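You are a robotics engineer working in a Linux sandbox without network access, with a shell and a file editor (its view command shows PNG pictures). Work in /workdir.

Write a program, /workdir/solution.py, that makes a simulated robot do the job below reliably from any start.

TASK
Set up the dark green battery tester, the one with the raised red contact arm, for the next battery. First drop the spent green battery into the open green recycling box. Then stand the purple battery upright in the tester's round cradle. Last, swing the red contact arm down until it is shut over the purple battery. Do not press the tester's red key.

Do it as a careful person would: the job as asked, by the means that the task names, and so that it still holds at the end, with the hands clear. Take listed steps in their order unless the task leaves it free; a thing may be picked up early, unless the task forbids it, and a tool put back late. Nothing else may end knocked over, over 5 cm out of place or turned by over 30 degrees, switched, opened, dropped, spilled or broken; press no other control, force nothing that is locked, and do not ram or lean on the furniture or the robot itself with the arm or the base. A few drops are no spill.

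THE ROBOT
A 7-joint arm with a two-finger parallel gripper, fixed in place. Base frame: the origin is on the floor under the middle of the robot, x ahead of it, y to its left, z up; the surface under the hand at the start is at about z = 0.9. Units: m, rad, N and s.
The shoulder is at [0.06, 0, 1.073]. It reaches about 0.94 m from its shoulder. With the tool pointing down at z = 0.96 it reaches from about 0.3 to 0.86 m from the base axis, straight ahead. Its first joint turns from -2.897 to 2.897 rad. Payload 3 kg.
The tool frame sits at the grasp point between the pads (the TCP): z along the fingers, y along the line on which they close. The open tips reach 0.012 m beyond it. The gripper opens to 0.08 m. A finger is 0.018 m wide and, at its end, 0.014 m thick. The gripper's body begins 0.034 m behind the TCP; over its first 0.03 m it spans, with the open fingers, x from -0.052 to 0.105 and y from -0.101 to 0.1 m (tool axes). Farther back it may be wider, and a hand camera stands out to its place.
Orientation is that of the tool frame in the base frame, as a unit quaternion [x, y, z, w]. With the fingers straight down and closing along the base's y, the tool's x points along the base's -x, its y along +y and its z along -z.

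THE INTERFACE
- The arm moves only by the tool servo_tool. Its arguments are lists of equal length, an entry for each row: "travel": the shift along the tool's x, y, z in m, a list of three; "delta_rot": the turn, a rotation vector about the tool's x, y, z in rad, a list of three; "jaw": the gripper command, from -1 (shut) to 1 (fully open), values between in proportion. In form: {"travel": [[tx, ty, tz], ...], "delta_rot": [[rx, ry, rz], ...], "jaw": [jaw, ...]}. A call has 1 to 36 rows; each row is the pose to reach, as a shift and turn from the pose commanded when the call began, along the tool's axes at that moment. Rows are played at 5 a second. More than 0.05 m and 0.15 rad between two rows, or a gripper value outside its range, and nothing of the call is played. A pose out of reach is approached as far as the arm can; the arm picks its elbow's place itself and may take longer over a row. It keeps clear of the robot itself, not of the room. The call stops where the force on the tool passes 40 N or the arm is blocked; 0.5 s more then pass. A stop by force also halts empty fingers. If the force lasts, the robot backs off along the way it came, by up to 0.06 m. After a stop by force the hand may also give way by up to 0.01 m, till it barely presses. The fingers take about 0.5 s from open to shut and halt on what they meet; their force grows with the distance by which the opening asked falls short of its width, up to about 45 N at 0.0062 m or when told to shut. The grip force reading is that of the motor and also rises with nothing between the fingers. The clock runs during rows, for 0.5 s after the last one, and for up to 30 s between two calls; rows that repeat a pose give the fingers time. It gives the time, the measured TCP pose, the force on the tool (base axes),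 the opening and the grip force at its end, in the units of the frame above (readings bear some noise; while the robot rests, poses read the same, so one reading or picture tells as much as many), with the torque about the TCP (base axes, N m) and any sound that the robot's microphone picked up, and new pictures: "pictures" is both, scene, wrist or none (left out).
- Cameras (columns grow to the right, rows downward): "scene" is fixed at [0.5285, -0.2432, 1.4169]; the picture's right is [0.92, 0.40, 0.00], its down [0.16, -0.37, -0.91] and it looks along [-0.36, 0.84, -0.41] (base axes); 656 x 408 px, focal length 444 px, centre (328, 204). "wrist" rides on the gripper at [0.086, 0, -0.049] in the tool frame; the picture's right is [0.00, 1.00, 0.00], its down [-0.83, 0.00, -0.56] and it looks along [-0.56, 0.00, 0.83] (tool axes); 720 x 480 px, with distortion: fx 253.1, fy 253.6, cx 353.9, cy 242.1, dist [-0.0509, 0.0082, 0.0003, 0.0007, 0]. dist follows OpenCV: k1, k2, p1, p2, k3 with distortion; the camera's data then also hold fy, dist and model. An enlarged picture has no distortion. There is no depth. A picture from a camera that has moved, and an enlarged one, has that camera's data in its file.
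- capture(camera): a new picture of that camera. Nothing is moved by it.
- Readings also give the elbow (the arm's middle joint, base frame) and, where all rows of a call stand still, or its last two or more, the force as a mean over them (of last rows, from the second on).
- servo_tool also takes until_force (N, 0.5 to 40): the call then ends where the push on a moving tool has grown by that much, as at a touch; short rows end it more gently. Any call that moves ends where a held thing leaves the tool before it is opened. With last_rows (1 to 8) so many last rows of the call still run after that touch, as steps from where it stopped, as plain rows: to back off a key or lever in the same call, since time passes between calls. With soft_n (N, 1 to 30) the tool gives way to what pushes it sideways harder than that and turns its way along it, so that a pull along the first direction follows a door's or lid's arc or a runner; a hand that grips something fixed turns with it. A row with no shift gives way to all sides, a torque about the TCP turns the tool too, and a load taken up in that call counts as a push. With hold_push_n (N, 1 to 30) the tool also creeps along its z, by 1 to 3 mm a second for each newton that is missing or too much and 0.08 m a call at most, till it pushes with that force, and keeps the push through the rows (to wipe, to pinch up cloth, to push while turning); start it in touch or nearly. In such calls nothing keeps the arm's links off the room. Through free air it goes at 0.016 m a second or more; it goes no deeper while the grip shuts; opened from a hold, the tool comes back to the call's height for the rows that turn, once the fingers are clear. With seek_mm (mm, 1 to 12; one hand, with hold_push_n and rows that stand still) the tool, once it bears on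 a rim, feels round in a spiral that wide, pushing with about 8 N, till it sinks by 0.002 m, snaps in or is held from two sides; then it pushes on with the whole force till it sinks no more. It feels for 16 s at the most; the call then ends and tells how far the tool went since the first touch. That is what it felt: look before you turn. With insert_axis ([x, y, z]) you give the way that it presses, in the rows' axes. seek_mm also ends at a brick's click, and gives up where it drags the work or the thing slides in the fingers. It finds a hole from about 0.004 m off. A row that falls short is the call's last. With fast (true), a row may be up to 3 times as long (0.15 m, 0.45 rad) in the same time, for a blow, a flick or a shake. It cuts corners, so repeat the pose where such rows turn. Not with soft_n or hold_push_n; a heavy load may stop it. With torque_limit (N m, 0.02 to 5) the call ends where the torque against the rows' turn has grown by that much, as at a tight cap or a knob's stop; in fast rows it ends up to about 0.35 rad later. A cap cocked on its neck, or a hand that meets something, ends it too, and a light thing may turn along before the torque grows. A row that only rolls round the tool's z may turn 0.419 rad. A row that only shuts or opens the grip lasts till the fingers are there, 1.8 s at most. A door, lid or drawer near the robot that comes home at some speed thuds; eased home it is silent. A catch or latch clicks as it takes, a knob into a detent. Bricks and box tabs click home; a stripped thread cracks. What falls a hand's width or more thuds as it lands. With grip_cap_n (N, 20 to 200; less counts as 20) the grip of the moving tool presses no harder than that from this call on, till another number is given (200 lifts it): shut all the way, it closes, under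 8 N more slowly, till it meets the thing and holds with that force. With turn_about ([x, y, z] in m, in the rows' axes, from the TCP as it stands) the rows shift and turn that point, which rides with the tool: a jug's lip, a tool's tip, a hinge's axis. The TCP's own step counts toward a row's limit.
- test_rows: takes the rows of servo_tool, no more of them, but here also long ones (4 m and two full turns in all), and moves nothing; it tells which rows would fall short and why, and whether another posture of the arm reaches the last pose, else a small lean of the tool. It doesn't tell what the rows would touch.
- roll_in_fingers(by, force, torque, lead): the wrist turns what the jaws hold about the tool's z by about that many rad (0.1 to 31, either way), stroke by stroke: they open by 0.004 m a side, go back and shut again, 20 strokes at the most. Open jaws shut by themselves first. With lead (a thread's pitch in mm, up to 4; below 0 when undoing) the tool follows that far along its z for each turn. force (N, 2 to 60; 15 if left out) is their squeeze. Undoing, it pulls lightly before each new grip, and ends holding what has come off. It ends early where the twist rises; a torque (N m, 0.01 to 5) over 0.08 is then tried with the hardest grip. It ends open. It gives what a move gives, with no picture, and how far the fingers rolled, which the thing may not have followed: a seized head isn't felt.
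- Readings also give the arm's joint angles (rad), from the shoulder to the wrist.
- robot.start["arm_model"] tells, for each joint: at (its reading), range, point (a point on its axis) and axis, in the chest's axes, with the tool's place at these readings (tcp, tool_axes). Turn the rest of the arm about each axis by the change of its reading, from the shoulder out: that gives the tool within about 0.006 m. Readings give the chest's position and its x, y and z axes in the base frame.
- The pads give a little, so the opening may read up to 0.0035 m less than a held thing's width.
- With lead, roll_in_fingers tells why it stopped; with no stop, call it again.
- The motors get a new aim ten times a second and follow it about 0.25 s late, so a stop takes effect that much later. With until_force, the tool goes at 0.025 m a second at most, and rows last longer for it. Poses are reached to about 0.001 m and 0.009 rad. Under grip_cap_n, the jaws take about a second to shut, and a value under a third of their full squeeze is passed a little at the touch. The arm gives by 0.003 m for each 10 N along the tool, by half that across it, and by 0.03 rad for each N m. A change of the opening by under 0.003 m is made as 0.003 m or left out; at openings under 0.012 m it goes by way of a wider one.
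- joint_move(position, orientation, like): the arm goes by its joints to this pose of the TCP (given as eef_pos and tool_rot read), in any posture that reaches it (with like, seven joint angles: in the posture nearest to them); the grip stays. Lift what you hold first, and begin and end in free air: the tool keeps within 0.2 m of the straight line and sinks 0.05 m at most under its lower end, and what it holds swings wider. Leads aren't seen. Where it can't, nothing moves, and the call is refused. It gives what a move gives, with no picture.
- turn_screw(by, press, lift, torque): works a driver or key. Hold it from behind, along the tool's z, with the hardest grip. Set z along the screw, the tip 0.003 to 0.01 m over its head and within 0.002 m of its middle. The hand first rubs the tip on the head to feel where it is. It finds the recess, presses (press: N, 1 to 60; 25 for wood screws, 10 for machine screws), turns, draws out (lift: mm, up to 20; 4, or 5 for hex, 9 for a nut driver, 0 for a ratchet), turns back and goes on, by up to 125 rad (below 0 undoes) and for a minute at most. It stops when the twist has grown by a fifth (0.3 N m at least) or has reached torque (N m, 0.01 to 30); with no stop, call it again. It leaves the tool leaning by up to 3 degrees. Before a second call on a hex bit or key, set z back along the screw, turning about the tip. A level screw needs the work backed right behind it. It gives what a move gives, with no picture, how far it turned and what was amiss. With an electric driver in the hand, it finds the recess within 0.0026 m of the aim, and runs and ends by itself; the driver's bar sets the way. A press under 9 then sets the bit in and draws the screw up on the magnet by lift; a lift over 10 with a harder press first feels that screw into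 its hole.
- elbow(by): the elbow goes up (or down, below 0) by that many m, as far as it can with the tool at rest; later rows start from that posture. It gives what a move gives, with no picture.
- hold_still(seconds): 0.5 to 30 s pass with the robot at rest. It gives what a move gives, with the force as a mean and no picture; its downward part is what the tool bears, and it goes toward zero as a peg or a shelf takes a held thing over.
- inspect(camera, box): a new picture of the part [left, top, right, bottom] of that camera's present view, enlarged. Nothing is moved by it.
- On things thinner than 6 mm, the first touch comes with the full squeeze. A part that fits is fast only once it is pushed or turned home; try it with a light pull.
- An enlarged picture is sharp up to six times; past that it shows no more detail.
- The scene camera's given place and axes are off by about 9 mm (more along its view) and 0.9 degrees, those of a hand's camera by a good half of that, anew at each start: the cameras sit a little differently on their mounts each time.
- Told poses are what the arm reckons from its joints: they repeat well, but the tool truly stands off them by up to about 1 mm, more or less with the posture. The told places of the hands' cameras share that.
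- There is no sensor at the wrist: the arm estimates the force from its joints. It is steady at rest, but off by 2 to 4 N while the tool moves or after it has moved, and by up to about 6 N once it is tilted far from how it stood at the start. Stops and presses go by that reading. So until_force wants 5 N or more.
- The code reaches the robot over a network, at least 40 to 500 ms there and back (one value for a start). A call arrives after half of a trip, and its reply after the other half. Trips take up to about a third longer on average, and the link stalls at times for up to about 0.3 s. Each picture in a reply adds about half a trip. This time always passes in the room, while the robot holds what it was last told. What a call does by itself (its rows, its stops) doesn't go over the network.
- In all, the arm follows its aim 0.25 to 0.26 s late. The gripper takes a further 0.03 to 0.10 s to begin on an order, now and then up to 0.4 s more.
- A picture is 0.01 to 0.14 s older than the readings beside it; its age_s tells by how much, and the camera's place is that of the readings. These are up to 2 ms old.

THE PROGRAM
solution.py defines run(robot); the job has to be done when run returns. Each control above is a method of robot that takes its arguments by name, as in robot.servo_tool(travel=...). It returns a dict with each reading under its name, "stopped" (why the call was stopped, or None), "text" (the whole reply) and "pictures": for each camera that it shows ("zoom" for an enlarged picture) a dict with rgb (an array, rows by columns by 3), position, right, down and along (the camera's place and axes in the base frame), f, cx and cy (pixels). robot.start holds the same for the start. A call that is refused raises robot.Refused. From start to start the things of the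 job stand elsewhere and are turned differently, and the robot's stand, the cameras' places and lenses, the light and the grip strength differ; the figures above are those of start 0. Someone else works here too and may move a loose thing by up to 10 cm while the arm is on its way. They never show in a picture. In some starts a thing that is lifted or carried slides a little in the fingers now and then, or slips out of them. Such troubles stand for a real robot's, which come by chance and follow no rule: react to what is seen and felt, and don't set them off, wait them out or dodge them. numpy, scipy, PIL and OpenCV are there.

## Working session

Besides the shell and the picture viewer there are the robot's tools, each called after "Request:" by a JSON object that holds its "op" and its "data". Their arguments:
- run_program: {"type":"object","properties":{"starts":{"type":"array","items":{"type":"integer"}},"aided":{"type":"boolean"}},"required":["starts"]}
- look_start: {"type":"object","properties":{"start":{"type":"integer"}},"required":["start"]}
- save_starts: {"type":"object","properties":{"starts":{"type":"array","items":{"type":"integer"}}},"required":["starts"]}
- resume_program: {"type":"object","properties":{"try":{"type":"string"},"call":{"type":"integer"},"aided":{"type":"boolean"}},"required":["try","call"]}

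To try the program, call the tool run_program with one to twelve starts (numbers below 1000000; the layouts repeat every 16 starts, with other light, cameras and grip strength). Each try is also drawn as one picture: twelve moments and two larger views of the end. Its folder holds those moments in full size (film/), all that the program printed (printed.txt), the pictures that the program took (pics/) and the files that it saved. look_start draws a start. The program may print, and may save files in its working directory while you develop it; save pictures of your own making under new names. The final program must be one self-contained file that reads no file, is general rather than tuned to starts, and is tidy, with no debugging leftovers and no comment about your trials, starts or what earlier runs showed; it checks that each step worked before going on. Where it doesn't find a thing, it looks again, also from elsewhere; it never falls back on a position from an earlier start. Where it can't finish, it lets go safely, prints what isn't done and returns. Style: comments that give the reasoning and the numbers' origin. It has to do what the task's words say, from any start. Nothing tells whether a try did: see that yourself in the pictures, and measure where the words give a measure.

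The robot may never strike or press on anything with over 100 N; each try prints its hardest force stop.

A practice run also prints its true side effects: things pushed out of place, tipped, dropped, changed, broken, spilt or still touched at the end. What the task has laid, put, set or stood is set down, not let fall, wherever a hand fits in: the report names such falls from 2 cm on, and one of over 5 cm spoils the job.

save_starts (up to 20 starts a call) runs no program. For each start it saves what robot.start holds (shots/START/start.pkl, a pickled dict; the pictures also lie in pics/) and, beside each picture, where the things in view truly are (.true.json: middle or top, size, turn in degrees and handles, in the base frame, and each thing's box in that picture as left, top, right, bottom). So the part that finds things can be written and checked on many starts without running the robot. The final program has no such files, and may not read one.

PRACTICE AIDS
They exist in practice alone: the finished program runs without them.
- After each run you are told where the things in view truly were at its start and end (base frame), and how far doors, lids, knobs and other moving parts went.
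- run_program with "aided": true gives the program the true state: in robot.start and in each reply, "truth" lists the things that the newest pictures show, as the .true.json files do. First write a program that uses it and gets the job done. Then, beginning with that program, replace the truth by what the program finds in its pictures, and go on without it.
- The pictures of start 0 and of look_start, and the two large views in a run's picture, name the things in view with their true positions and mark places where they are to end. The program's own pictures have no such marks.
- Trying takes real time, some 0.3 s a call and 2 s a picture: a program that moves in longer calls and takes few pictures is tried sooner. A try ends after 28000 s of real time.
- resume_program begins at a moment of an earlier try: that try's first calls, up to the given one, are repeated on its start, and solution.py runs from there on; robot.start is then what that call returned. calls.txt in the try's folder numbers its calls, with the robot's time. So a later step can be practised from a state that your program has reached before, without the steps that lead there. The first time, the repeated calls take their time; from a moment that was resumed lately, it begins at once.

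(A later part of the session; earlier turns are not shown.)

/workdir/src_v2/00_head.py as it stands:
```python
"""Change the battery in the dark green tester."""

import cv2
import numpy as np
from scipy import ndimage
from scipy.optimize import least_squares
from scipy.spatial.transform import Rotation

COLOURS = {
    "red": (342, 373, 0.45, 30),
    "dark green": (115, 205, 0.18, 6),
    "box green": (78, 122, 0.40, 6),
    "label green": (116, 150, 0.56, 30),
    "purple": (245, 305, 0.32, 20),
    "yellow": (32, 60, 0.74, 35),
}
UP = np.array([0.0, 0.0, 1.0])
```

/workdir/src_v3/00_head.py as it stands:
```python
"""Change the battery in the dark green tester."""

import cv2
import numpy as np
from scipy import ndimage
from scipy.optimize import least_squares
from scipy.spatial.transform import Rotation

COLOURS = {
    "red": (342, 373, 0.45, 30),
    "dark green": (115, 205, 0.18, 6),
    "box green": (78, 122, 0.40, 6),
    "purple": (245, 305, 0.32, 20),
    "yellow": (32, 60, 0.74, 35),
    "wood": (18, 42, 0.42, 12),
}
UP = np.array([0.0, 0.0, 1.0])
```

```bash
cd /workdir && wc -l src/*.py && cat build.sh && cat src/60_job.py
```

```text
   29 src/00_head.py
  175 src/10_camera.py
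  116 src/20_tester.py
  264 src/30_things.py
  179 src/40_hand.py
  176 src/50_room.py
  633 src/60_job.py
 1572 total
#!/bin/bash
# build.sh [dev]: assemble solution.py from src; "dev" appends the recording wrapper
cd /workdir; cat src/*.py > core.py; cp core.py solution.py
[ "$1" = dev ] && cat devtail.py >> solution.py
python3 -m py_compile solution.py


# ---------------------------------------------------------------- the job

# At this lean the gripper's body stays a centimetre clear of the raised arm at the cradle.
LEAN = 0.4
# A standing battery is taken this far under its top; so far it can slide and still be held.
GRASP_DEPTH = 0.020
# This far over a lying battery's axis, the fingertips stay 7 mm off what it lies on.
LYING_GRASP = 0.003
# 10 mm of play on either side of a battery, and 12 mm on either side of the paddle.
GRASP_OPENING, PADDLE_OPENING = 0.054, 0.048
# From this far back the fingertips are clear of a battery, and the camera sees it whole.
STANDOFF = 0.055
# The least force (N) that counts as a touch: the arm's estimate is off by up to 4 N in motion.
TOUCH = 7
# The arm lies on the battery at up to 3 degrees, and is measured to about as much.
SHUT = np.radians(6)
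# A label in full view scores 0.6 to 0.95, a chance patch of its colour up to 0.4.
FAIR_FIT = 0.45
# More strain than this (see Room.strain) is not worth a try.
MOST_STRAIN = 0.14

# Poses (u, v, z, heading, lean). HOME overlooks the work from the free side of the counter,
# FACING shows cradle and arm, and the survey sees the tester from several sides and heights.
HOME = np.array([-0.15, -0.08, 1.22, 0.0, 0.0])
FACING = np.array([-0.07, -0.03, 1.08, 0.0, 0.35])
SURVEY = [HOME, np.array([-0.05, -0.09, 1.13, 0.7, 0.0]), np.array([-0.05, 0.0, 1.13, -0.7, 0.0]), FACING,
          backed(np.array([0.0, 0.0, DECK + LENGTH - GRASP_DEPTH, 0.0, LEAN]), STANDOFF)]
# Together these show the counter before, beside and behind the tester.
LOOKOUTS = np.array([[-0.18, 0.00, 1.12, -0.9, 0.2], [-0.20, -0.33, 1.12, 1.2, 0.2], [-0.20, -0.15, 1.17, 0.0, 0.0],
                     [-0.18, 0.02, 1.15, 0.7, 0.2], [0.08, -0.24, 1.10, 1.3, 0.0], [0.06, 0.06, 1.12, -0.7, 0.0]])
# The free counter before the tester, where a battery can be set down; the best places come first.
FREE_U, FREE_V = [-0.17, -0.145, -0.20], [-0.08, -0.12, -0.04, -0.18]
# The free strip behind the tester, in which the box can be slid: the u and the range of v of its middle.
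STRIP_U, STRIP_V = 0.157, (-0.17, 0.07)
# Raised by this much from a hold on the box's wall, the fingertips are 2 cm over its rim.
OVER_RIM = 0.036


class Stuck(Exception):
    """A step can't be finished; the message says why."""


def upright_lean(held):
    """The lean of the hand at which the held battery (in the tool frame) stands plus pole up."""
    return np.arctan2(-held.axis[0], -held.axis[2])


def crosswise(held):
    """Whether the battery is held by its ends or rims rather than along the pads."""
    return held.axis[1] != 0


def standing_up_grasp(battery, lean=0.45, skew=0.0):
    """Taken near its plus pole with the hand leaning over that pole, a lying battery stands up when
    the hand leans back by a quarter turn less that lean; the gripper's body then clears the counter."""
    return np.r_[battery.middle + 0.016 * battery.axis + LYING_GRASP * UP, battery.heading + np.pi + skew, lean]


def grasps(kind, battery):
    """Groups of grasp poses, the best first, with their penalties (in m of clearance) and opening."""
    leans = [0, 0.25, -0.25, 0.5, -0.5, 0.75, -0.75, -1.0]
    if abs(battery.axis[2]) > 0.5:
        # The purple one, if upside down, has to be laid flat first; that takes a grasp from the side.
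        best = -1.0 if kind == "purple" and battery.axis[2] < 0 else LEAN
        options = grid(HEADINGS, [LEAN, 0.33, *leans], [GRASP_DEPTH, 0.013])
        yield ([np.r_[battery.middle + (LENGTH / 2 - depth) * UP, heading, lean] for heading, lean, depth in options],
               np.abs(options - [0, best, GRASP_DEPTH]) @ [0.002, 0.05, 0.7], GRASP_OPENING)
        return
    # The closing pads turn a battery that lies a little askew, which helps in tight places.
    skews, middle = [0, 0.3, -0.3], battery.middle + LYING_GRASP * UP
    options = grid([0, np.pi], skews, leans, [0, 0.016, -0.016])
    poses = [np.r_[middle + shift * battery.axis, battery.heading + turn + skew, lean]
             for turn, skew, lean, shift in options]
    penalties = np.abs(options) @ [0.0003, 0.01, 0.008, 0.2]
    if kind == "purple":
        options = grid([0.45, 0.55, 0.7, 0.35, 0.28], skews)
        poses += [standing_up_grasp(battery, lean, skew) for lean, skew in options]
        penalties = np.r_[penalties + 0.03, np.abs(options - [0.45, 0]) @ [0.03, 0.01]]
    yield poses, penalties, GRASP_OPENING
    # One that lies close to something is taken by its ends, by the fingertips alone, or across its rims.
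    options = grid(HEADINGS, [*leans, LEAN, -LEAN], [0, 0.005])
    yield ([np.r_[middle + rise * UP, battery.heading + turn, lean] for turn, lean, rise in options],
           0.012 * np.abs(np.sin(2 * options[:, 0])) + np.abs(options) @ [0, 0.008, 1.0], FULLY_OPEN)


class Job:
    def __init__(self, robot):
        self.robot, self.hand = robot, Hand(robot)
        self.room = Room(self.hand)
        # The battery in the fingers: its colour, and how it lies in the tool frame.
        self.kind, self.held = None, None
        # How many moves were blocked, and how many grasps in a row came to nothing.
        self.bumps, self.missed = 0, 0
        # The box's v before it was slid aside, if it was.
        self.box_stood = None

    # ---- getting about

    def travel(self, goal):
        """Go to a pose by a clear way; returns False if there is none or the load is lost."""
        hand = self.hand
        if hand.swivelled:
            hand.raise_elbow()
        start, width = hand.pose, hand.state["width"]
        ways = self.room.routes(start, hand.unwound(goal), width, self.held)
        way = next((way for way in ways[:12] if hand.reaches(*way)), None)
        if way is None:
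            return False
        # A stop takes 0.25 s to work, so the steps are split up where something is near.
        poses = path([start, *way], STEP, TURN)
        gaps = self.room.clearance(poses, width, self.held)
        parts = 1 + (gaps < 0.5 * BERTH) + (gaps < 0.25 * BERTH).astype(int)
        arrived = hand.move(*np.vstack([np.linspace(a, b, n + 1)[1:]
                                        for a, b, n in zip([start, *poses], poses, parts)]))
        if self.held and not self.holding():
            return False
        self.bumps += not arrived
        if not arrived and self.bumps > 2:
            raise Stuck("something is in the arm's way")
        return arrived

    def best_pose(self, poses, penalties, opening=GRASP_OPENING, approach=lambda pose: pose, load=None, ignored=None):
        """The clearest of the poses that can be reached from their approach poses, or None."""
        hand, room = self.hand, self.room
        poses = np.array([hand.unwound(pose) for pose in poses])
        before = np.array([approach(pose) for pose in poses])
        gaps = np.minimum(room.clearance(before, opening, load, ignored), room.clearance(poses, opening, None, ignored))
        strains = np.maximum(room.strain(before), room.strain(poses))
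        # Past half the berth, more clearance is worth nothing.
        costs = penalties + 0.5 * strains - np.minimum(gaps, BERTH / 2)
        order = [k for k in np.argsort(costs) if gaps[k] > 0.001 and strains[k] < MOST_STRAIN]
        return next((poses[k] for k in order[:30] if hand.reaches(before[k], poses[k])), None)

    def look(self):
        """A new picture from the hand. The box may be moved at any time, so it is looked for in each."""
        view = self.hand.look()
        if view.place[2] > RIM + 0.03:
            box, score = spot_box(view)
            if score > 0.6:
                self.room.box = box
        return view

    # ---- finding the tester

    def glimpse_tester(self):
        """The tester's rough pose from the pictures at hand, else with the hand turned to either side."""
        hand, start = self.hand, self.hand.pose
        pictures = {camera: Picture(data) for camera, data in self.robot.start["pictures"].items()}
        for turn in (0.0, 0.8, 1.6, -0.8):
            if turn:
                hand.move(start + [0, 0, 0, turn, 0], until_force=TOUCH)
                pictures = {camera: hand.picture(camera) for camera in pictures}
            wrist, scene = (spot_tester(View(pictures[camera])) for camera in ("wrist", "scene"))
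            # The scene camera is farther off and less well placed, so it has to fit clearly better.
            frame, score = scene if scene[1] > max(wrist[1] + 0.1 * (wrist[1] > 0.7), 0.7) else wrist
            if score > 0.7:
                return frame
        raise Stuck("the tester is not to be seen")

    def edge_away(self):
        """The hand may begin right beside the press lever: first shift it to where it is freer."""
        start = self.hand.pose
        shifts = 0.06 * unit(grid([0, -1, 1], [0, -1, 1], [0], [0], [0]))
        gaps = [self.room.clearance(start + part * shifts, FULLY_OPEN) for part in (0.25, 0.5, 0.75, 1.0)]
        self.hand.move(start + shifts[np.argmax(np.minimum(gaps, BERTH).sum(0))], step=0.01)

    def find_tester(self):
        hand = self.hand
        if hand.hooked and not all(hand.take_posture(angles) for angles in ROUND_THE_MAST):
            raise Stuck("the arm is caught behind the mast of its stand")
        hand.frame = self.glimpse_tester()
        self.edge_away()
        if not any(self.travel(pose) for pose in [HOME, *LOOKOUTS]):
            raise Stuck("the arm finds no clear way to the tester")
        frame, score = spot_tester(View(hand.picture()))
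        if score > 0.8:
            hand.frame = frame
        # The cradle leaves a battery 1.5 mm of play, and the camera's told place is off by 5 mm.
        # Views of the tester's panel from several sides settle both that and the tester's pose.
        traces, error, best = [], np.inf, 0.3
        for count, pose in enumerate(2 * SURVEY, 1):
            if self.travel(pose):
                if hand.swivelled and pose is SURVEY[1]:
                    hand.square_shoulder()
                view = self.look()
                trace = trace_panel(view.picture, hand.frame, hand.mount)
                if trace:
                    traces.append(trace)
                    hand.frame, hand.mount, error = calibrate(traces, hand.frame)
                purple, score = spot_battery(view, "purple", self.room.in_sight)
                if score > best:
                    self.room.batteries["purple"], best = purple, score
            if count >= len(SURVEY) and len(traces) >= 3 and error < 0.5:
                return
        raise Stuck("the tester could not be measured")

    # ---- moving the box, should a battery have fallen beside it

    def plan_slide(self, v, least_gap=0.002):
        """The hand's poses to slide the box along the strip to v, held by the top of a wall; or None."""
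        room, box = self.room, self.room.box
        shift = np.r_[STRIP_U - box[0], v - box[1], 0, 0, 0]
        # The fingertips go 16 mm under the rim; at these leans the camera stays as far over it.
        options = grid(range(4), [0, 0.03, -0.03], [-1, 1], [0, 0.15, -0.15, 0.3, -0.3])
        poses = np.array([np.r_[spin(box[2] + wall * np.pi / 2) @ [BOX_HALF[int(wall) % 2], along, RIM - 0.004]
                                + [*box[:2], 0], box[2] + (wall + side) * np.pi / 2, lean]
                          for wall, along, side, lean in options])
        room.box = None
        gaps = np.min([room.clearance(raised(poses + part * shift, rise), GRASP_OPENING)
                       for part, rise in grid(np.linspace(0, 1, 9), [0, OVER_RIM])], 0)
        penalties = np.abs(options) @ [0, 0.1, 0, 0.01] - np.minimum(gaps, BERTH)
        free = gaps > least_gap
        pose = self.best_pose(poses[free], penalties[free], approach=lambda pose: pose + shift) if free.any() else None
        room.box = box
        # First into the strip's middle, which takes it off the tester's foot plate and the battery.
        return None if pose is None else [pose, pose + shift * [1, 0, 0, 0, 0], pose + shift]

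    def slide_box(self, v):
        """Returns whether the box is seen at its new place."""
        hand, room = self.hand, self.room
        way = self.plan_slide(v)
        hand.set_jaws(GRASP_OPENING)
        if way is None or not self.travel(raised(way[0], OVER_RIM)):
            return False
        if hand.move(way[0], step=0.01, until_force=TOUCH + 3):
            hand.set_jaws(0.0, grip_cap_n=20)
            hand.move(*way[1:], step=0.01, until_force=2 * TOUCH)
            hand.set_jaws(GRASP_OPENING)
            room.box = room.box + np.r_[hand.pose[:2] - way[0][:2], 0]
        hand.move(raised(hand.pose, OVER_RIM))
        self.travel(HOME)
        self.look()
        return abs(room.box[1] - v) < 0.015

    def make_room(self, kind, battery):
        """Slide the box aside, as far as may be, if that lets the hand get at the battery."""
        room, box = self.room, self.room.box
        for v in sorted(np.linspace(*STRIP_V, 7), key=lambda v: -abs(v - battery.middle[1])):
            room.box = np.r_[STRIP_U, v, box[2]]
            sweeps = any(in_box(battery.middle, between, 0.005) for between in np.linspace(box, room.box, 10))
            helps = not sweeps and self.plan_grasp(kind, battery)[0] is not None
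            room.box = box
            # The box is seen to about 1 cm; with that to spare there is also a way back.
            if helps and self.plan_slide(v, least_gap=0.012):
                if self.box_stood is None:
                    self.box_stood = box[1]
                self.slide_box(v)
                return

    # ---- finding, taking and setting down a battery

    def sight(self, kind, view=None):
        """The battery of that colour as a picture shows it, or None."""
        view = view or self.look()
        battery, score = SEATED, seated_score(view, kind)
        if score < FAIR_FIT:
            battery, score = spot_battery(view, kind, self.room.in_sight)
        if score < FAIR_FIT:
            return None
        self.room.batteries[kind] = battery
        return battery

    def find(self, kind):
        """Look for a battery from here, from farther back, from the lookouts and with the scene camera."""
        battery = self.sight(kind)
        for pose in [backed(raised(self.hand.pose, 0.04), 0.06), *LOOKOUTS, HOME]:
            if battery is None and self.travel(pose):
                battery = self.sight(kind)
        return battery or self.sight(kind, View(self.hand.picture("scene"), self.hand.frame))

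    def holding(self):
        diagonal = np.hypot(LENGTH, 2 * RADIUS)
< truncated lines 289-342 >
...tteries.pop(kind) is SEATED)
        return self.hand.move(raised(self.hand.pose, lift), step=0.01) and self.holding()

    def over(self, point, heading, lean):
        """The pose that brings the held battery's middle to a point."""
        return np.r_[point - tool_axes(np.r_[0, 0, 0, heading, lean]) @ self.held.middle, heading, lean]

    def upright_at(self, u, v, foot, heading):
        return self.over(np.r_[u, v, foot + LENGTH / 2], heading, upright_lean(self.held))

    def release(self):
        """Open, and draw the fingers off: back or up, whichever is freer."""
        pose, opening = self.hand.pose, FULLY_OPEN if self.hand.state["width"] > 0.04 else GRASP_OPENING
        if self.holding():
            axes = tool_axes(pose)
            self.room.batteries[self.kind] = Battery(pose[:3] + axes @ self.held.middle, axes @ self.held.axis)
        self.held = None
        self.hand.set_jaws(opening)
        ways = np.array([backed(pose, STANDOFF), raised(pose, STANDOFF)])
        gaps = np.minimum(self.room.clearance(ways, opening, ignored=self.kind), BERTH)
        self.hand.move(ways[np.argmax(gaps)], step=0.015)

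    def rests(self):
        """Groups of poses that rest the held battery on the free counter, with their penalties."""
        room, axis, lean = self.room, self.held.axis, upright_lean(self.held)
        options = grid(FREE_U, FREE_V, HEADINGS[::2])
        penalties = np.abs(options - [FREE_U[0], FREE_V[0], 0]) @ [0.03, 0.03, 0.003]
        if not crosswise(self.held) and abs(lean) < 1.35:
            yield [self.upright_at(u, v, COUNTER, heading) for u, v, heading in options], penalties
        # Where the grasp doesn't allow that, lay it so that it can be taken for standing up.
        level = 0.0 if abs(axis[1]) > 0.95 else lean - np.sign(lean) * np.pi / 2
        poses = [self.over(np.r_[u, v, COUNTER + RADIUS], heading, level) for u, v, heading in options]
        next_grasps = np.array([standing_up_grasp(Battery([u, v, COUNTER + RADIUS], tool_axes(pose) @ axis))
                                for (u, v, _), pose in zip(options, poses)])
        pinched = room.clearance(next_grasps, GRASP_OPENING) < 0.005
        yield poses, penalties + room.strain(next_grasps) + 0.05 * pinched

    def put_down(self):
        """Lower the held battery onto the counter until it touches."""
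        for poses, penalties in self.rests():
            rest = self.best_pose(poses, penalties, approach=lambda pose: raised(pose, GRASP_DEPTH), load=self.held)
            if rest is not None and self.travel(raised(rest, GRASP_DEPTH)):
                self.hand.move(raised(rest, -0.007), step=0.004, until_force=TOUCH)
                return
            if not self.holding():
                return
        # With no way to a free place, whatever lies under it has to do.
        pose = self.hand.pose
        self.hand.move(raised(pose, COUNTER + 0.01 - pose[2]), until_force=TOUCH)

    def let_go(self):
        """End with the hand empty, open and a little way back, whatever it was doing."""
        if self.hand.opening > 0:
            return
        if self.holding():
            self.put_down()
        if self.hand.state["width"] < 0.02:
            # The battery has slipped out and may lie right beside the fingers.
            self.hand.move(raised(self.hand.pose, 0.02), step=0.01)
        self.release()

    # ---- step 1: the green battery into the box

    def hover_over_box(self):
        """Bring the held battery over the box's middle; returns whether it is there."""
        room = self.room
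        for _ in range(5):
            box = room.box
            # A small lean lets the hand come lowest and the camera look in afterwards.
            options = grid(HEADINGS[6:19], [0.25, 0.4, 0.5], [0, -0.012])
            poses = [self.over(np.r_[box[0] + shift, box[1], RIM + LENGTH / 2 + 0.015], heading, lean)
                     for heading, lean, shift in options]
            hover = self.best_pose(poses, np.abs(options - [0, 0.25, 0]) @ [0.002, 0.01, 0.1], load=self.held)
            if hover is None or not self.travel(hover):
                return False
            # The opening leaves 35 mm of play; the second look shows whether the box stands still.
            for _ in range(4):
                before = room.box
                self.look()
                if np.linalg.norm(room.box[:2] - before[:2]) < 0.005:
                    break
            if np.linalg.norm(room.box[:2] - box[:2]) < 0.016:
                return True
        return False

    def drop_into_box(self):
        """Returns whether the battery was let go over the box's opening."""
        hand = self.hand
        # Plan as if it hung as low in the fingers as it can.
        self.held = Battery(self.held.middle - GRASP_DEPTH * UP @ tool_axes(hand.pose), self.held.axis)
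        if not self.hover_over_box():
            return False
        # The shorter the fall the better: go down till the hand is 1 cm from the rim.
        hover = hand.pose
        lower = np.array([raised(hover, -drop) for drop in np.arange(0, 0.08, 0.005)])
        free = np.sum(np.cumprod(self.room.clearance(lower[1:], GRASP_OPENING) > 0.010))
        if not (hand.move(lower[free], step=0.01, until_force=TOUCH + 3) and self.holding()):
            return False
        self.held = None
        hand.set_jaws(min(hand.state["width"] + 0.02, FULLY_OPEN))
        hand.move(raised(hand.pose, 0.01))
        return True

    def box_has_battery(self):
        """Look down into the box, each time from the pose that shows most of what is yet unseen."""
        box, now = self.room.box, self.hand.pose
        poses = grid(box[0] + np.array([0.02, 0, -0.02]), box[1] + np.array([0, -0.03, 0.03]), [1.075, 1.10],
                     now[3] + np.arange(-1.6, 1.7, 0.4), [0.0, 0.1, 0.2, 0.3])
        spots = box_spots(box, 0.01).reshape(-1, 3)

        def shown(pose):
            axes = tool_axes(pose)
            eye = pose[:3] + axes @ LENS
            # The picture reaches 42 degrees from its centre.
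            return through_opening(eye, box, spots) & (unit(spots - eye) @ axes @ LENS_AXIS > np.cos(np.radians(42)))

        for _ in range(3):
            gains = np.array([shown(pose).sum() for pose in poses])
            pose = self.best_pose(poses, 0.003 * np.abs(poses[:, 3] - now[3]) - 0.0003 * gains)
            if pose is not None:
                self.travel(pose)
            # A battery shows 1 cm2 or more, by how it lies; the grain in a dark box up to 0.2 cm2.
            if box_contents(self.look(), self.room.box) > 0.5e-4:
                return True
            spots = spots[~shown(self.hand.pose)]
        return False

    def discard_green(self):
        for pose in LOOKOUTS:
            if self.room.box is None and self.travel(pose):
                self.look()
        if self.room.box is None:
            raise Stuck("the recycling box is not to be seen")
        dropped = False
        for _ in range(8):
            battery = self.find("green")
            if battery is None:
                # Let go over the opening and nowhere outside: it is in a corner of the box.
                if dropped or self.box_has_battery():
                    return
                raise Stuck("the green battery is not to be seen")
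            if in_box(battery.middle, self.room.box):
                return
            dropped = self.pick("green", battery) and self.drop_into_box()
            if not dropped:
                self.let_go()
            elif self.box_has_battery():
                return
        raise Stuck("the green battery could not be brought to the box")

    # ---- step 2: the purple battery into the cradle

    def gauge_held(self):
        """Measure how the purple battery sits in the fingers now, as it may have slid."""
        view, pose = self.look(), self.hand.pose
        axes = tool_axes(pose)

        def slid(moves):
            # Between the pads it can shift along the tool's x and z and turn about its y.
            turns = Rotation.from_rotvec(np.outer(moves[:, 2], [0, 1, 0]))
            middles = turns.apply(self.held.middle) + moves[:, [0]] * [1, 0, 0] + moves[:, [1]] * [0, 0, 1]
            return pose[:3] + middles @ axes.T, turns.apply(self.held.axis) @ axes.T

        judge = label_judge(view, "purple", pose[:3] + axes @ self.held.middle, 0.06)

        def score(moves):
            return judge(*slid(moves))

        moves = grid(np.arange(-0.025, 0.026, 0.005), np.arange(-0.015, 0.031, 0.005), np.arange(-0.6, 0.61, 0.15))
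        move, _ = climb(score, moves[np.argmax(score(moves))], [0.002, 0.002, 0.05], 3)
        battery, fit = refine_purple(view, Battery(*(x[0] for x in slid(move[None]))), 0.003, 0.003, 0.05)
        if fit > 0.6:
            # Across the pads it is centred, which they know better than the camera.
            self.held = Battery((battery.middle - pose[:3]) @ axes * [1, 0, 1], battery.axis @ axes * [1, 0, 1])

    def cradle_heading(self):
        """The heading at which the battery, as it is held, can be lowered into the cradle, or None."""
        if crosswise(self.held) or not 0 < upright_lean(self.held) < 0.7:
            return None
        headings = HEADINGS[8:17]
        pose = self.best_pose([self.upright_at(0, 0, DECK, heading) for heading in headings],
                              0.004 * np.abs(headings), approach=lambda pose: raised(pose, 0.04))
        return None if pose is None else pose[3]

    def lower_into_cradle(self, heading):
        """Returns whether the battery, still held, is seen to stand on the cradle's floor."""
        hand = self.hand
        hand.move(self.upright_at(0, 0, DECK + CRADLE_DEPTH + 0.008, heading), step=0.008, until_force=TOUCH)
        if not self.holding():
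            return False
        self.gauge_held()
        # Aim 5 mm under the cradle's floor, so that the touch ends the move.
        hand.move(*[self.upright_at(0, 0, DECK + rise, heading) for rise in (CRADLE_DEPTH + 0.004, -0.005)],
                  step=0.004, until_force=TOUCH)
        if self.holding() and seated_score(self.look(), "purple") > FAIR_FIT:
            return True
        # The cradle's play is hardly more than the aim's error of 1 mm, so it may bear on the rim.
        if self.holding():
            hand.feel_for_hole()
        return self.holding() and seated_score(self.look(), "purple") > FAIR_FIT

    def seat(self):
        """Stand the held battery in the cradle and let go; returns whether that was done."""
        hand = self.hand
        # It is carried low to just before the tester, and only there lifted over the cradle's rim.
        for u, foot in ((-0.115, DECK - 0.005), (0.0, DECK + CRADLE_DEPTH + GRASP_DEPTH + 0.004)):
            heading = self.cradle_heading()
            if heading is None or not self.travel(self.upright_at(u, 0, foot, heading)):
                return False
            self.gauge_held()
        for _ in range(3):
            if self.lower_into_cradle(heading):
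                self.release()
                return True
            if not (self.holding() and hand.move(raised(hand.pose, 0.025), step=0.01) and self.holding()):
                break
            self.gauge_held()
        return False

    def load_purple(self):
        battery = self.room.batteries.get("purple")
        # Each fall takes up to three more rounds: to lay it right, to stand it up, to seat it.
        for _ in range(40):
            battery = battery or self.find("purple")
            if battery is None:
                raise Stuck("the purple battery is not to be seen")
            if battery is SEATED:
                return
            if not (self.pick("purple", battery) and self.seat()):
                self.let_go()
            battery = None
        raise Stuck("the purple battery could not be seated")

    # ---- step 3: the contact arm

    def swing(self, start):
        """Take the paddle by its sides and lead it along its arc until it bears on the battery."""
        hand = self.hand

        def at(angle):
            # The slight lean keeps the wrist out from under the shelf.
            return np.r_[arm_point(angle, PADDLE_RADIUS), 0.0, 0.15]

        hand.set_jaws(PADDLE_OPENING)
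        if not self.travel(backed(at(start), 0.03)):
            return
        if hand.move(at(start), step=0.01, until_force=TOUCH + 3):
            # A light grip lets the paddle turn between the pads; it needs a second to build up.
            hand.set_jaws(0.0, grip_cap_n=20)
            hand.set_jaws(0.0)
            if hand.grips(2 * PADDLE_HALF[1]):
                arc = [at(angle) for angle in np.arange(start, np.radians(9), -np.radians(5))]
                if hand.move(at(start), *arc[1:]):
                    # Aiming 3 mm past the battery presses it home with some 10 N, as the arm gives.
                    hand.move(*[at(angle) for angle in np.radians([7, 5, 3, 1, -1])], until_force=25)
        hand.set_jaws(PADDLE_OPENING)
        hand.move(backed(hand.pose, 0.035))

    def shut_arm(self):
        angle = RAISED
        for _ in range(3):
            self.swing(angle)
            self.travel(FACING)
            view = self.look()
            angle, score = arm_angle(view)
            if score > 0.4 and angle < SHUT:
                # The paddle hides part of the label.
                if seated_score(view, "purple") < FAIR_FIT - 0.1:
                    raise Stuck("the purple battery is not under the arm")
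                return
            # Near its top stop the paddle is seen end on, and its angle can't be told.
            if score < 0.4 or angle > np.radians(85):
                angle = RAISED
        raise Stuck("the contact arm is not seen shut")

    def tidy_up(self):
        """Leave nothing in the fingers, the box where it stood and the hand clear of the work."""
        self.bumps = 0
        if self.hand.frame.any():
            self.let_go()
            self.travel(HOME)
        if self.box_stood is not None:
            self.look()
            if not any(self.slide_box(self.box_stood) for _ in range(3)):
                raise Stuck("the box could not be slid back")


def run(robot):
    def finished(step):
        try:
            step()
        except (Stuck, robot.Refused) as reason:
            print(f"Stopped: {reason}.")
            return False
        return True

    job = Job(robot)
    steps = [("find the tester", job.find_tester),
             ("drop the green battery into the box", job.discard_green),
             ("stand the purple battery in the cradle", job.load_purple),
             ("shut the contact arm", job.shut_arm)]
    # The order matters, so no step is begun unless the one before it is done.
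    while steps and finished(steps[0][1]):
        steps.pop(0)
    undone = [name for name, _ in steps] + ([] if finished(job.tidy_up) else ["tidy up"])
    print(f"Not done: {'; '.join(undone)}." if undone else "Done.")
```

```bash
cd /workdir && cat t_room3.py && cat s2.sh && cat src/00_head.py
```

```text
from t_pocket import *
for s in (0,5,6,7,9,10,14):
    h,r=mk(s); box=truebox(s,h)
    j=Job(h.robot); j.hand=h; j.room=r; h.reaches=lambda *p:True
    out=[]
    for v in np.linspace(-.17,.07,7):
        r.box=box; a=j.plan_slide(v,.012); ra=a and len(r.routes(HOME,h.unwound(raised(a[0],OVER_RIM)),.054,None))>0
        r.box=np.r_[.147,v+.005,box[2]+.06]; b=j.plan_slide(box[1]); rb=b and len(r.routes(HOME,h.unwound(raised(b[0],OVER_RIM)),.054,None))>0
        out.append('%.2f:%s/%s'%(v,ra,rb))
    print(s,np.round(box,2),' '.join(out).replace('True','Y').replace('None','-').replace('False','X'))
python3 summ.py $1 | sed 's/pick green B(\[0 0 0.965\])/G/g; s/drop_into_box True/drop/; s/box_contents/bc/g; s/ > let_go | Done./ DONE/; s/: the held thing left the tool; t/ LEFT/g; s/: it sank and bears again, or is/ SEEK/g; s/ > travel False > seat False > let_go//g; s/ > travel False > drop_into_box False > let_go//g; s/pick purple B/P/g; s/pick green B/G/g; s/ > swing > arm_angle ([^)]*)//; s/plan_grasp None > pick False > let_go/NOGRASP/g' | cut -c1-${2:-520}
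"""Set up the dark green battery tester for the next battery.

The spent green battery goes into the recycling box, the purple one is stood in the cradle, and
the contact arm is swung down on it. Each step ends with a look at what it did, and is taken up
again from what is seen if a battery slid, fell or was moved.

The cameras give no depth, so things are found by fitting models of their known size to the
pictures. The tester is found first. It sets the bench frame, in which all later poses are given:
the origin lies under the cradle's middle, u points to the tester's back, v to its left, z up.
Units are m, rad and N.
"""

import cv2
import numpy as np
from scipy import ndimage
from scipy.optimize import least_squares
from scipy.spatial.transform import Rotation

# Hue from and to (degrees), least saturation and least value (of 255). Taken from the things'
# own pixels and widened, as light, shade and the cameras' colour casts vary.
COLOURS = {
    "red": (342, 373, 0.45, 30),
    "dark green": (115, 205, 0.18, 6),
    "box green": (78, 122, 0.40, 6),
    "purple": (245, 305, 0.32, 20),
    "yellow": (32, 60, 0.74, 35),
    "wood": (18, 42, 0.42, 12),
}
UP = np.array([0.0, 0.0, 1.0])
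```

```bash
cd /workdir && sed -n 283,345p src/60_job.py; cat t_pocket.py; cat t_room.py; ./s2.sh 057 700
```

```text
            if pose is not None:
                return pose, opening
        return None, None

    def grip(self, kind, battery):
        """Shut the fingers on a battery; returns whether they hold it."""
        hand = self.hand
        # It may roll or be moved meanwhile, so go on only when a close look finds it where it was.
        for _ in range(8):
            grasp, opening = self.plan_grasp(kind, battery)
            if grasp is None:
                self.make_room(kind, battery)
                return False
            hand.set_jaws(opening)
            if not self.travel(backed(grasp, STANDOFF)):
                return False
            expected, battery = battery, self.sight(kind)
            if battery is None:
                return False
            if battery.near(expected, 0.003):
                break
        else:
            return False
        grasp[:3] += battery.middle - expected.middle
        hand.move(grasp, step=0.01, until_force=TOUCH + 3)
        # A touch within the last 6 mm still leaves the fingertips past the battery's axis.
        if np.linalg.norm(hand.pose[:3] - grasp[:3]) > 0.006:
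            hand.move(backed(grasp, STANDOFF), step=0.015)
            return False
        hand.set_jaws(0.0, grip_cap_n=200)
        # The pads centre the battery between them. If they read its diameter, it lies along them.
        pose = hand.pose
        axes = tool_axes(pose)
        axis = battery.axis @ axes * [1, opening == FULLY_OPEN and not hand.grips(2 * RADIUS), 1]
        self.kind, self.held = kind, Battery((battery.middle - pose[:3]) @ axes * [1, 0, 1], axis)
        return self.holding()

    def pick(self, kind, battery):
        """Take a battery and lift it; returns whether it is in the fingers."""
        if not self.grip(kind, battery):
            self.missed += 1
            if self.missed > 5:
                raise Stuck(f"the {kind} battery can't be taken from where it is")
            return False
        self.missed = 0
        lift = 0.025 + CRADLE_DEPTH * (self.room.batteries.pop(kind) is SEATED)
        return self.hand.move(raised(self.hand.pose, lift), step=0.01) and self.holding()

    def over(self, point, heading, lean):
        """The pose that brings the held battery's middle to a point."""
        return np.r_[point - tool_axes(np.r_[0, 0, 0, heading, lean]) @ self.held.middle, heading, lean]

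    def upright_at(self, u, v, foot, heading):
        return self.over(np.r_[u, v, foot + LENGTH / 2], heading, upright_lean(self.held))

    def release(self):
        """Open, and draw the fingers off: back or up, whichever is freer."""
        pose, opening = self.hand.pose, FULLY_OPEN if self.hand.state["width"] > 0.04 else GRASP_OPENING
        if self.holding():
            axes = tool_axes(pose)
            self.room.batteries[self.kind] = Battery(pose[:3] + axes @ self.held.middle, axes @ self.held.axis)
        self.held = None
        self.hand.set_jaws(opening)
import sys,json,glob
from t_route import *
from multiprocessing import Pool
def truebox(s,h):
    for f in glob.glob(f'shots/{s}/pics/*.true.json')+glob.glob(f'shots/{s}/*.true.json'):
        T=json.load(open(f)); T=T if isinstance(T,list) else T.get('things',T)
        for t in T:
            if t['name']=='battery recycling box':
                return np.r_[h.to_bench(np.array(t.get('centre',t.get('middle'))))[:2], np.radians(t.get('turn',t.get('yaw',0)))-h.frame[2]]
def feas(r,b,kind='green'):
    for k,(P,_,op) in enumerate(grasps(kind,b)):
        P=np.array(P); B=np.array([backed(p,.055) for p in P])
        g=np.minimum(r.clearance(P,op),r.clearance(B,op)); s=np.maximum(r.strain(P),r.strain(B))
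        if np.any((g>.001)&(s<.14)): return k
    return -1
def fine(r,b,n=3000):
    rng=np.random.default_rng(1); best=-1
    side=np.cross(UP,b.axis)
    for op in (.04,.054):
        o=rng.uniform([-.026,0,-.5,-1.1,-(op-.037)/2],[.026,.006,.5,.8,(op-.037)/2],(n,5)); flip=rng.integers(0,2,n)*np.pi
        P=np.column_stack([b.middle+o[:,[0]]*b.axis+(LYING_GRASP+o[:,[1]])*UP+o[:,[4]]*side,b.heading+flip+o[:,2],o[:,3]])
        B=np.array([backed(p,.055) for p in P]); g=np.minimum(r.clearance(P,op),r.clearance(B,op)); s=np.maximum(r.strain(P),r.strain(B))
        best=max(best,np.where(s<.14,g,-1).max())
    return best
if __name__=='__main__':
    for s in range(16):
        h,r=mk(s); print(s, None if truebox(s,h) is None else np.round(truebox(s,h),3), np.round(h.shoulder,2))
from t_pocket import *
import core
def case(a):
    s,u,v,hd,box=a
    h,r=mk(s); box=truebox(s,h) if box is None else np.array(box)
    j=Job(h.robot); j.hand=h; j.room=r; r.box=box; h.reaches=lambda *p:True
    b=Battery([u,v,COUNTER+RADIUS],[np.cos(hd),np.sin(hd),0]); r.batteries['green']=b
    if j.plan_grasp('green',b)[0] is not None: return 'ok'
    out=[]; t=time.process_time()
    j.slide_box=lambda goal: out.append((np.round(box[:2],3).tolist(),np.round(goal,3).tolist(),np.round(j.wall_grasp(np.r_[goal-box[:2],0,0,0]),2).tolist()))
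    j.make_room('green',b)
    return (out[0],round(time.process_time()-t)) if out else None
if __name__=='__main__':
    C=[(10,.089,-.070,-1.57,[.159,.006,1.6]),(4,.107,-.078,-1.74,None),(6,.08,-.218,1.6,None),(8,.0975,.109,1.46,None),(9,.077,-.124,-1.69,None)]
    for c,x in zip(C,Pool(2).map(case,C)): print(c,x)
    rng=np.random.default_rng(0); C=[]
    R={s:mk(s) for s in range(16)}
    for s in R: R[s][1].box=truebox(s,R[s][0])
    while len(C)<100:
        s=int(rng.integers(16)); u,v,hd=rng.uniform([.06,-.23,-.6],[.12,.15,.6]); hd+=np.pi/2
        b=Battery([u,v,COUNTER+RADIUS],[np.cos(hd),np.sin(hd),0])
        if R[s][1].distance(battery_balls(b)[:,:3]+.001*UP).min()>.0125 and R[s][1].distance(b.middle+np.outer([-.028,.028],b.axis)).min()>.005: C.append((s,u,v,hd,None))
    X=Pool(2).map(case,C)
    print('ok',sum(x=='ok' for x in X),'stuck',sum(x is None for x in X),'by sliding',sum(isinstance(x,tuple) for x in X))
    print([(c[0],*np.round(c[1:3],2).tolist()) for c,x in zip(C,X) if x is None])
057_start3032 | G([0.0971 0.1097 0.9165] ax [0.149 0.989 0]) > pick False > let_go > G([0.0977 0.11 0.9165] ax [0.149 0.989 0]) > pick False > let_go > G([0.0991 0.1108 0.9165] ax [0.141 0.99 0]) > pick False > let_go > G([0.0981 0.1104 0.9165] ax [0.149 0.989 0]) > pick False > let_go > G([0.0963 0.1101 0.9165] ax [0.12 0.993 0]) > pick False > let_go > G([0.0972 0.1099 0.9165] ax [0.149 0.989 0]) > let_go | Not done: drop the green battery into the box; stand the purple battery in the cradle; shut the contact arm.
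```

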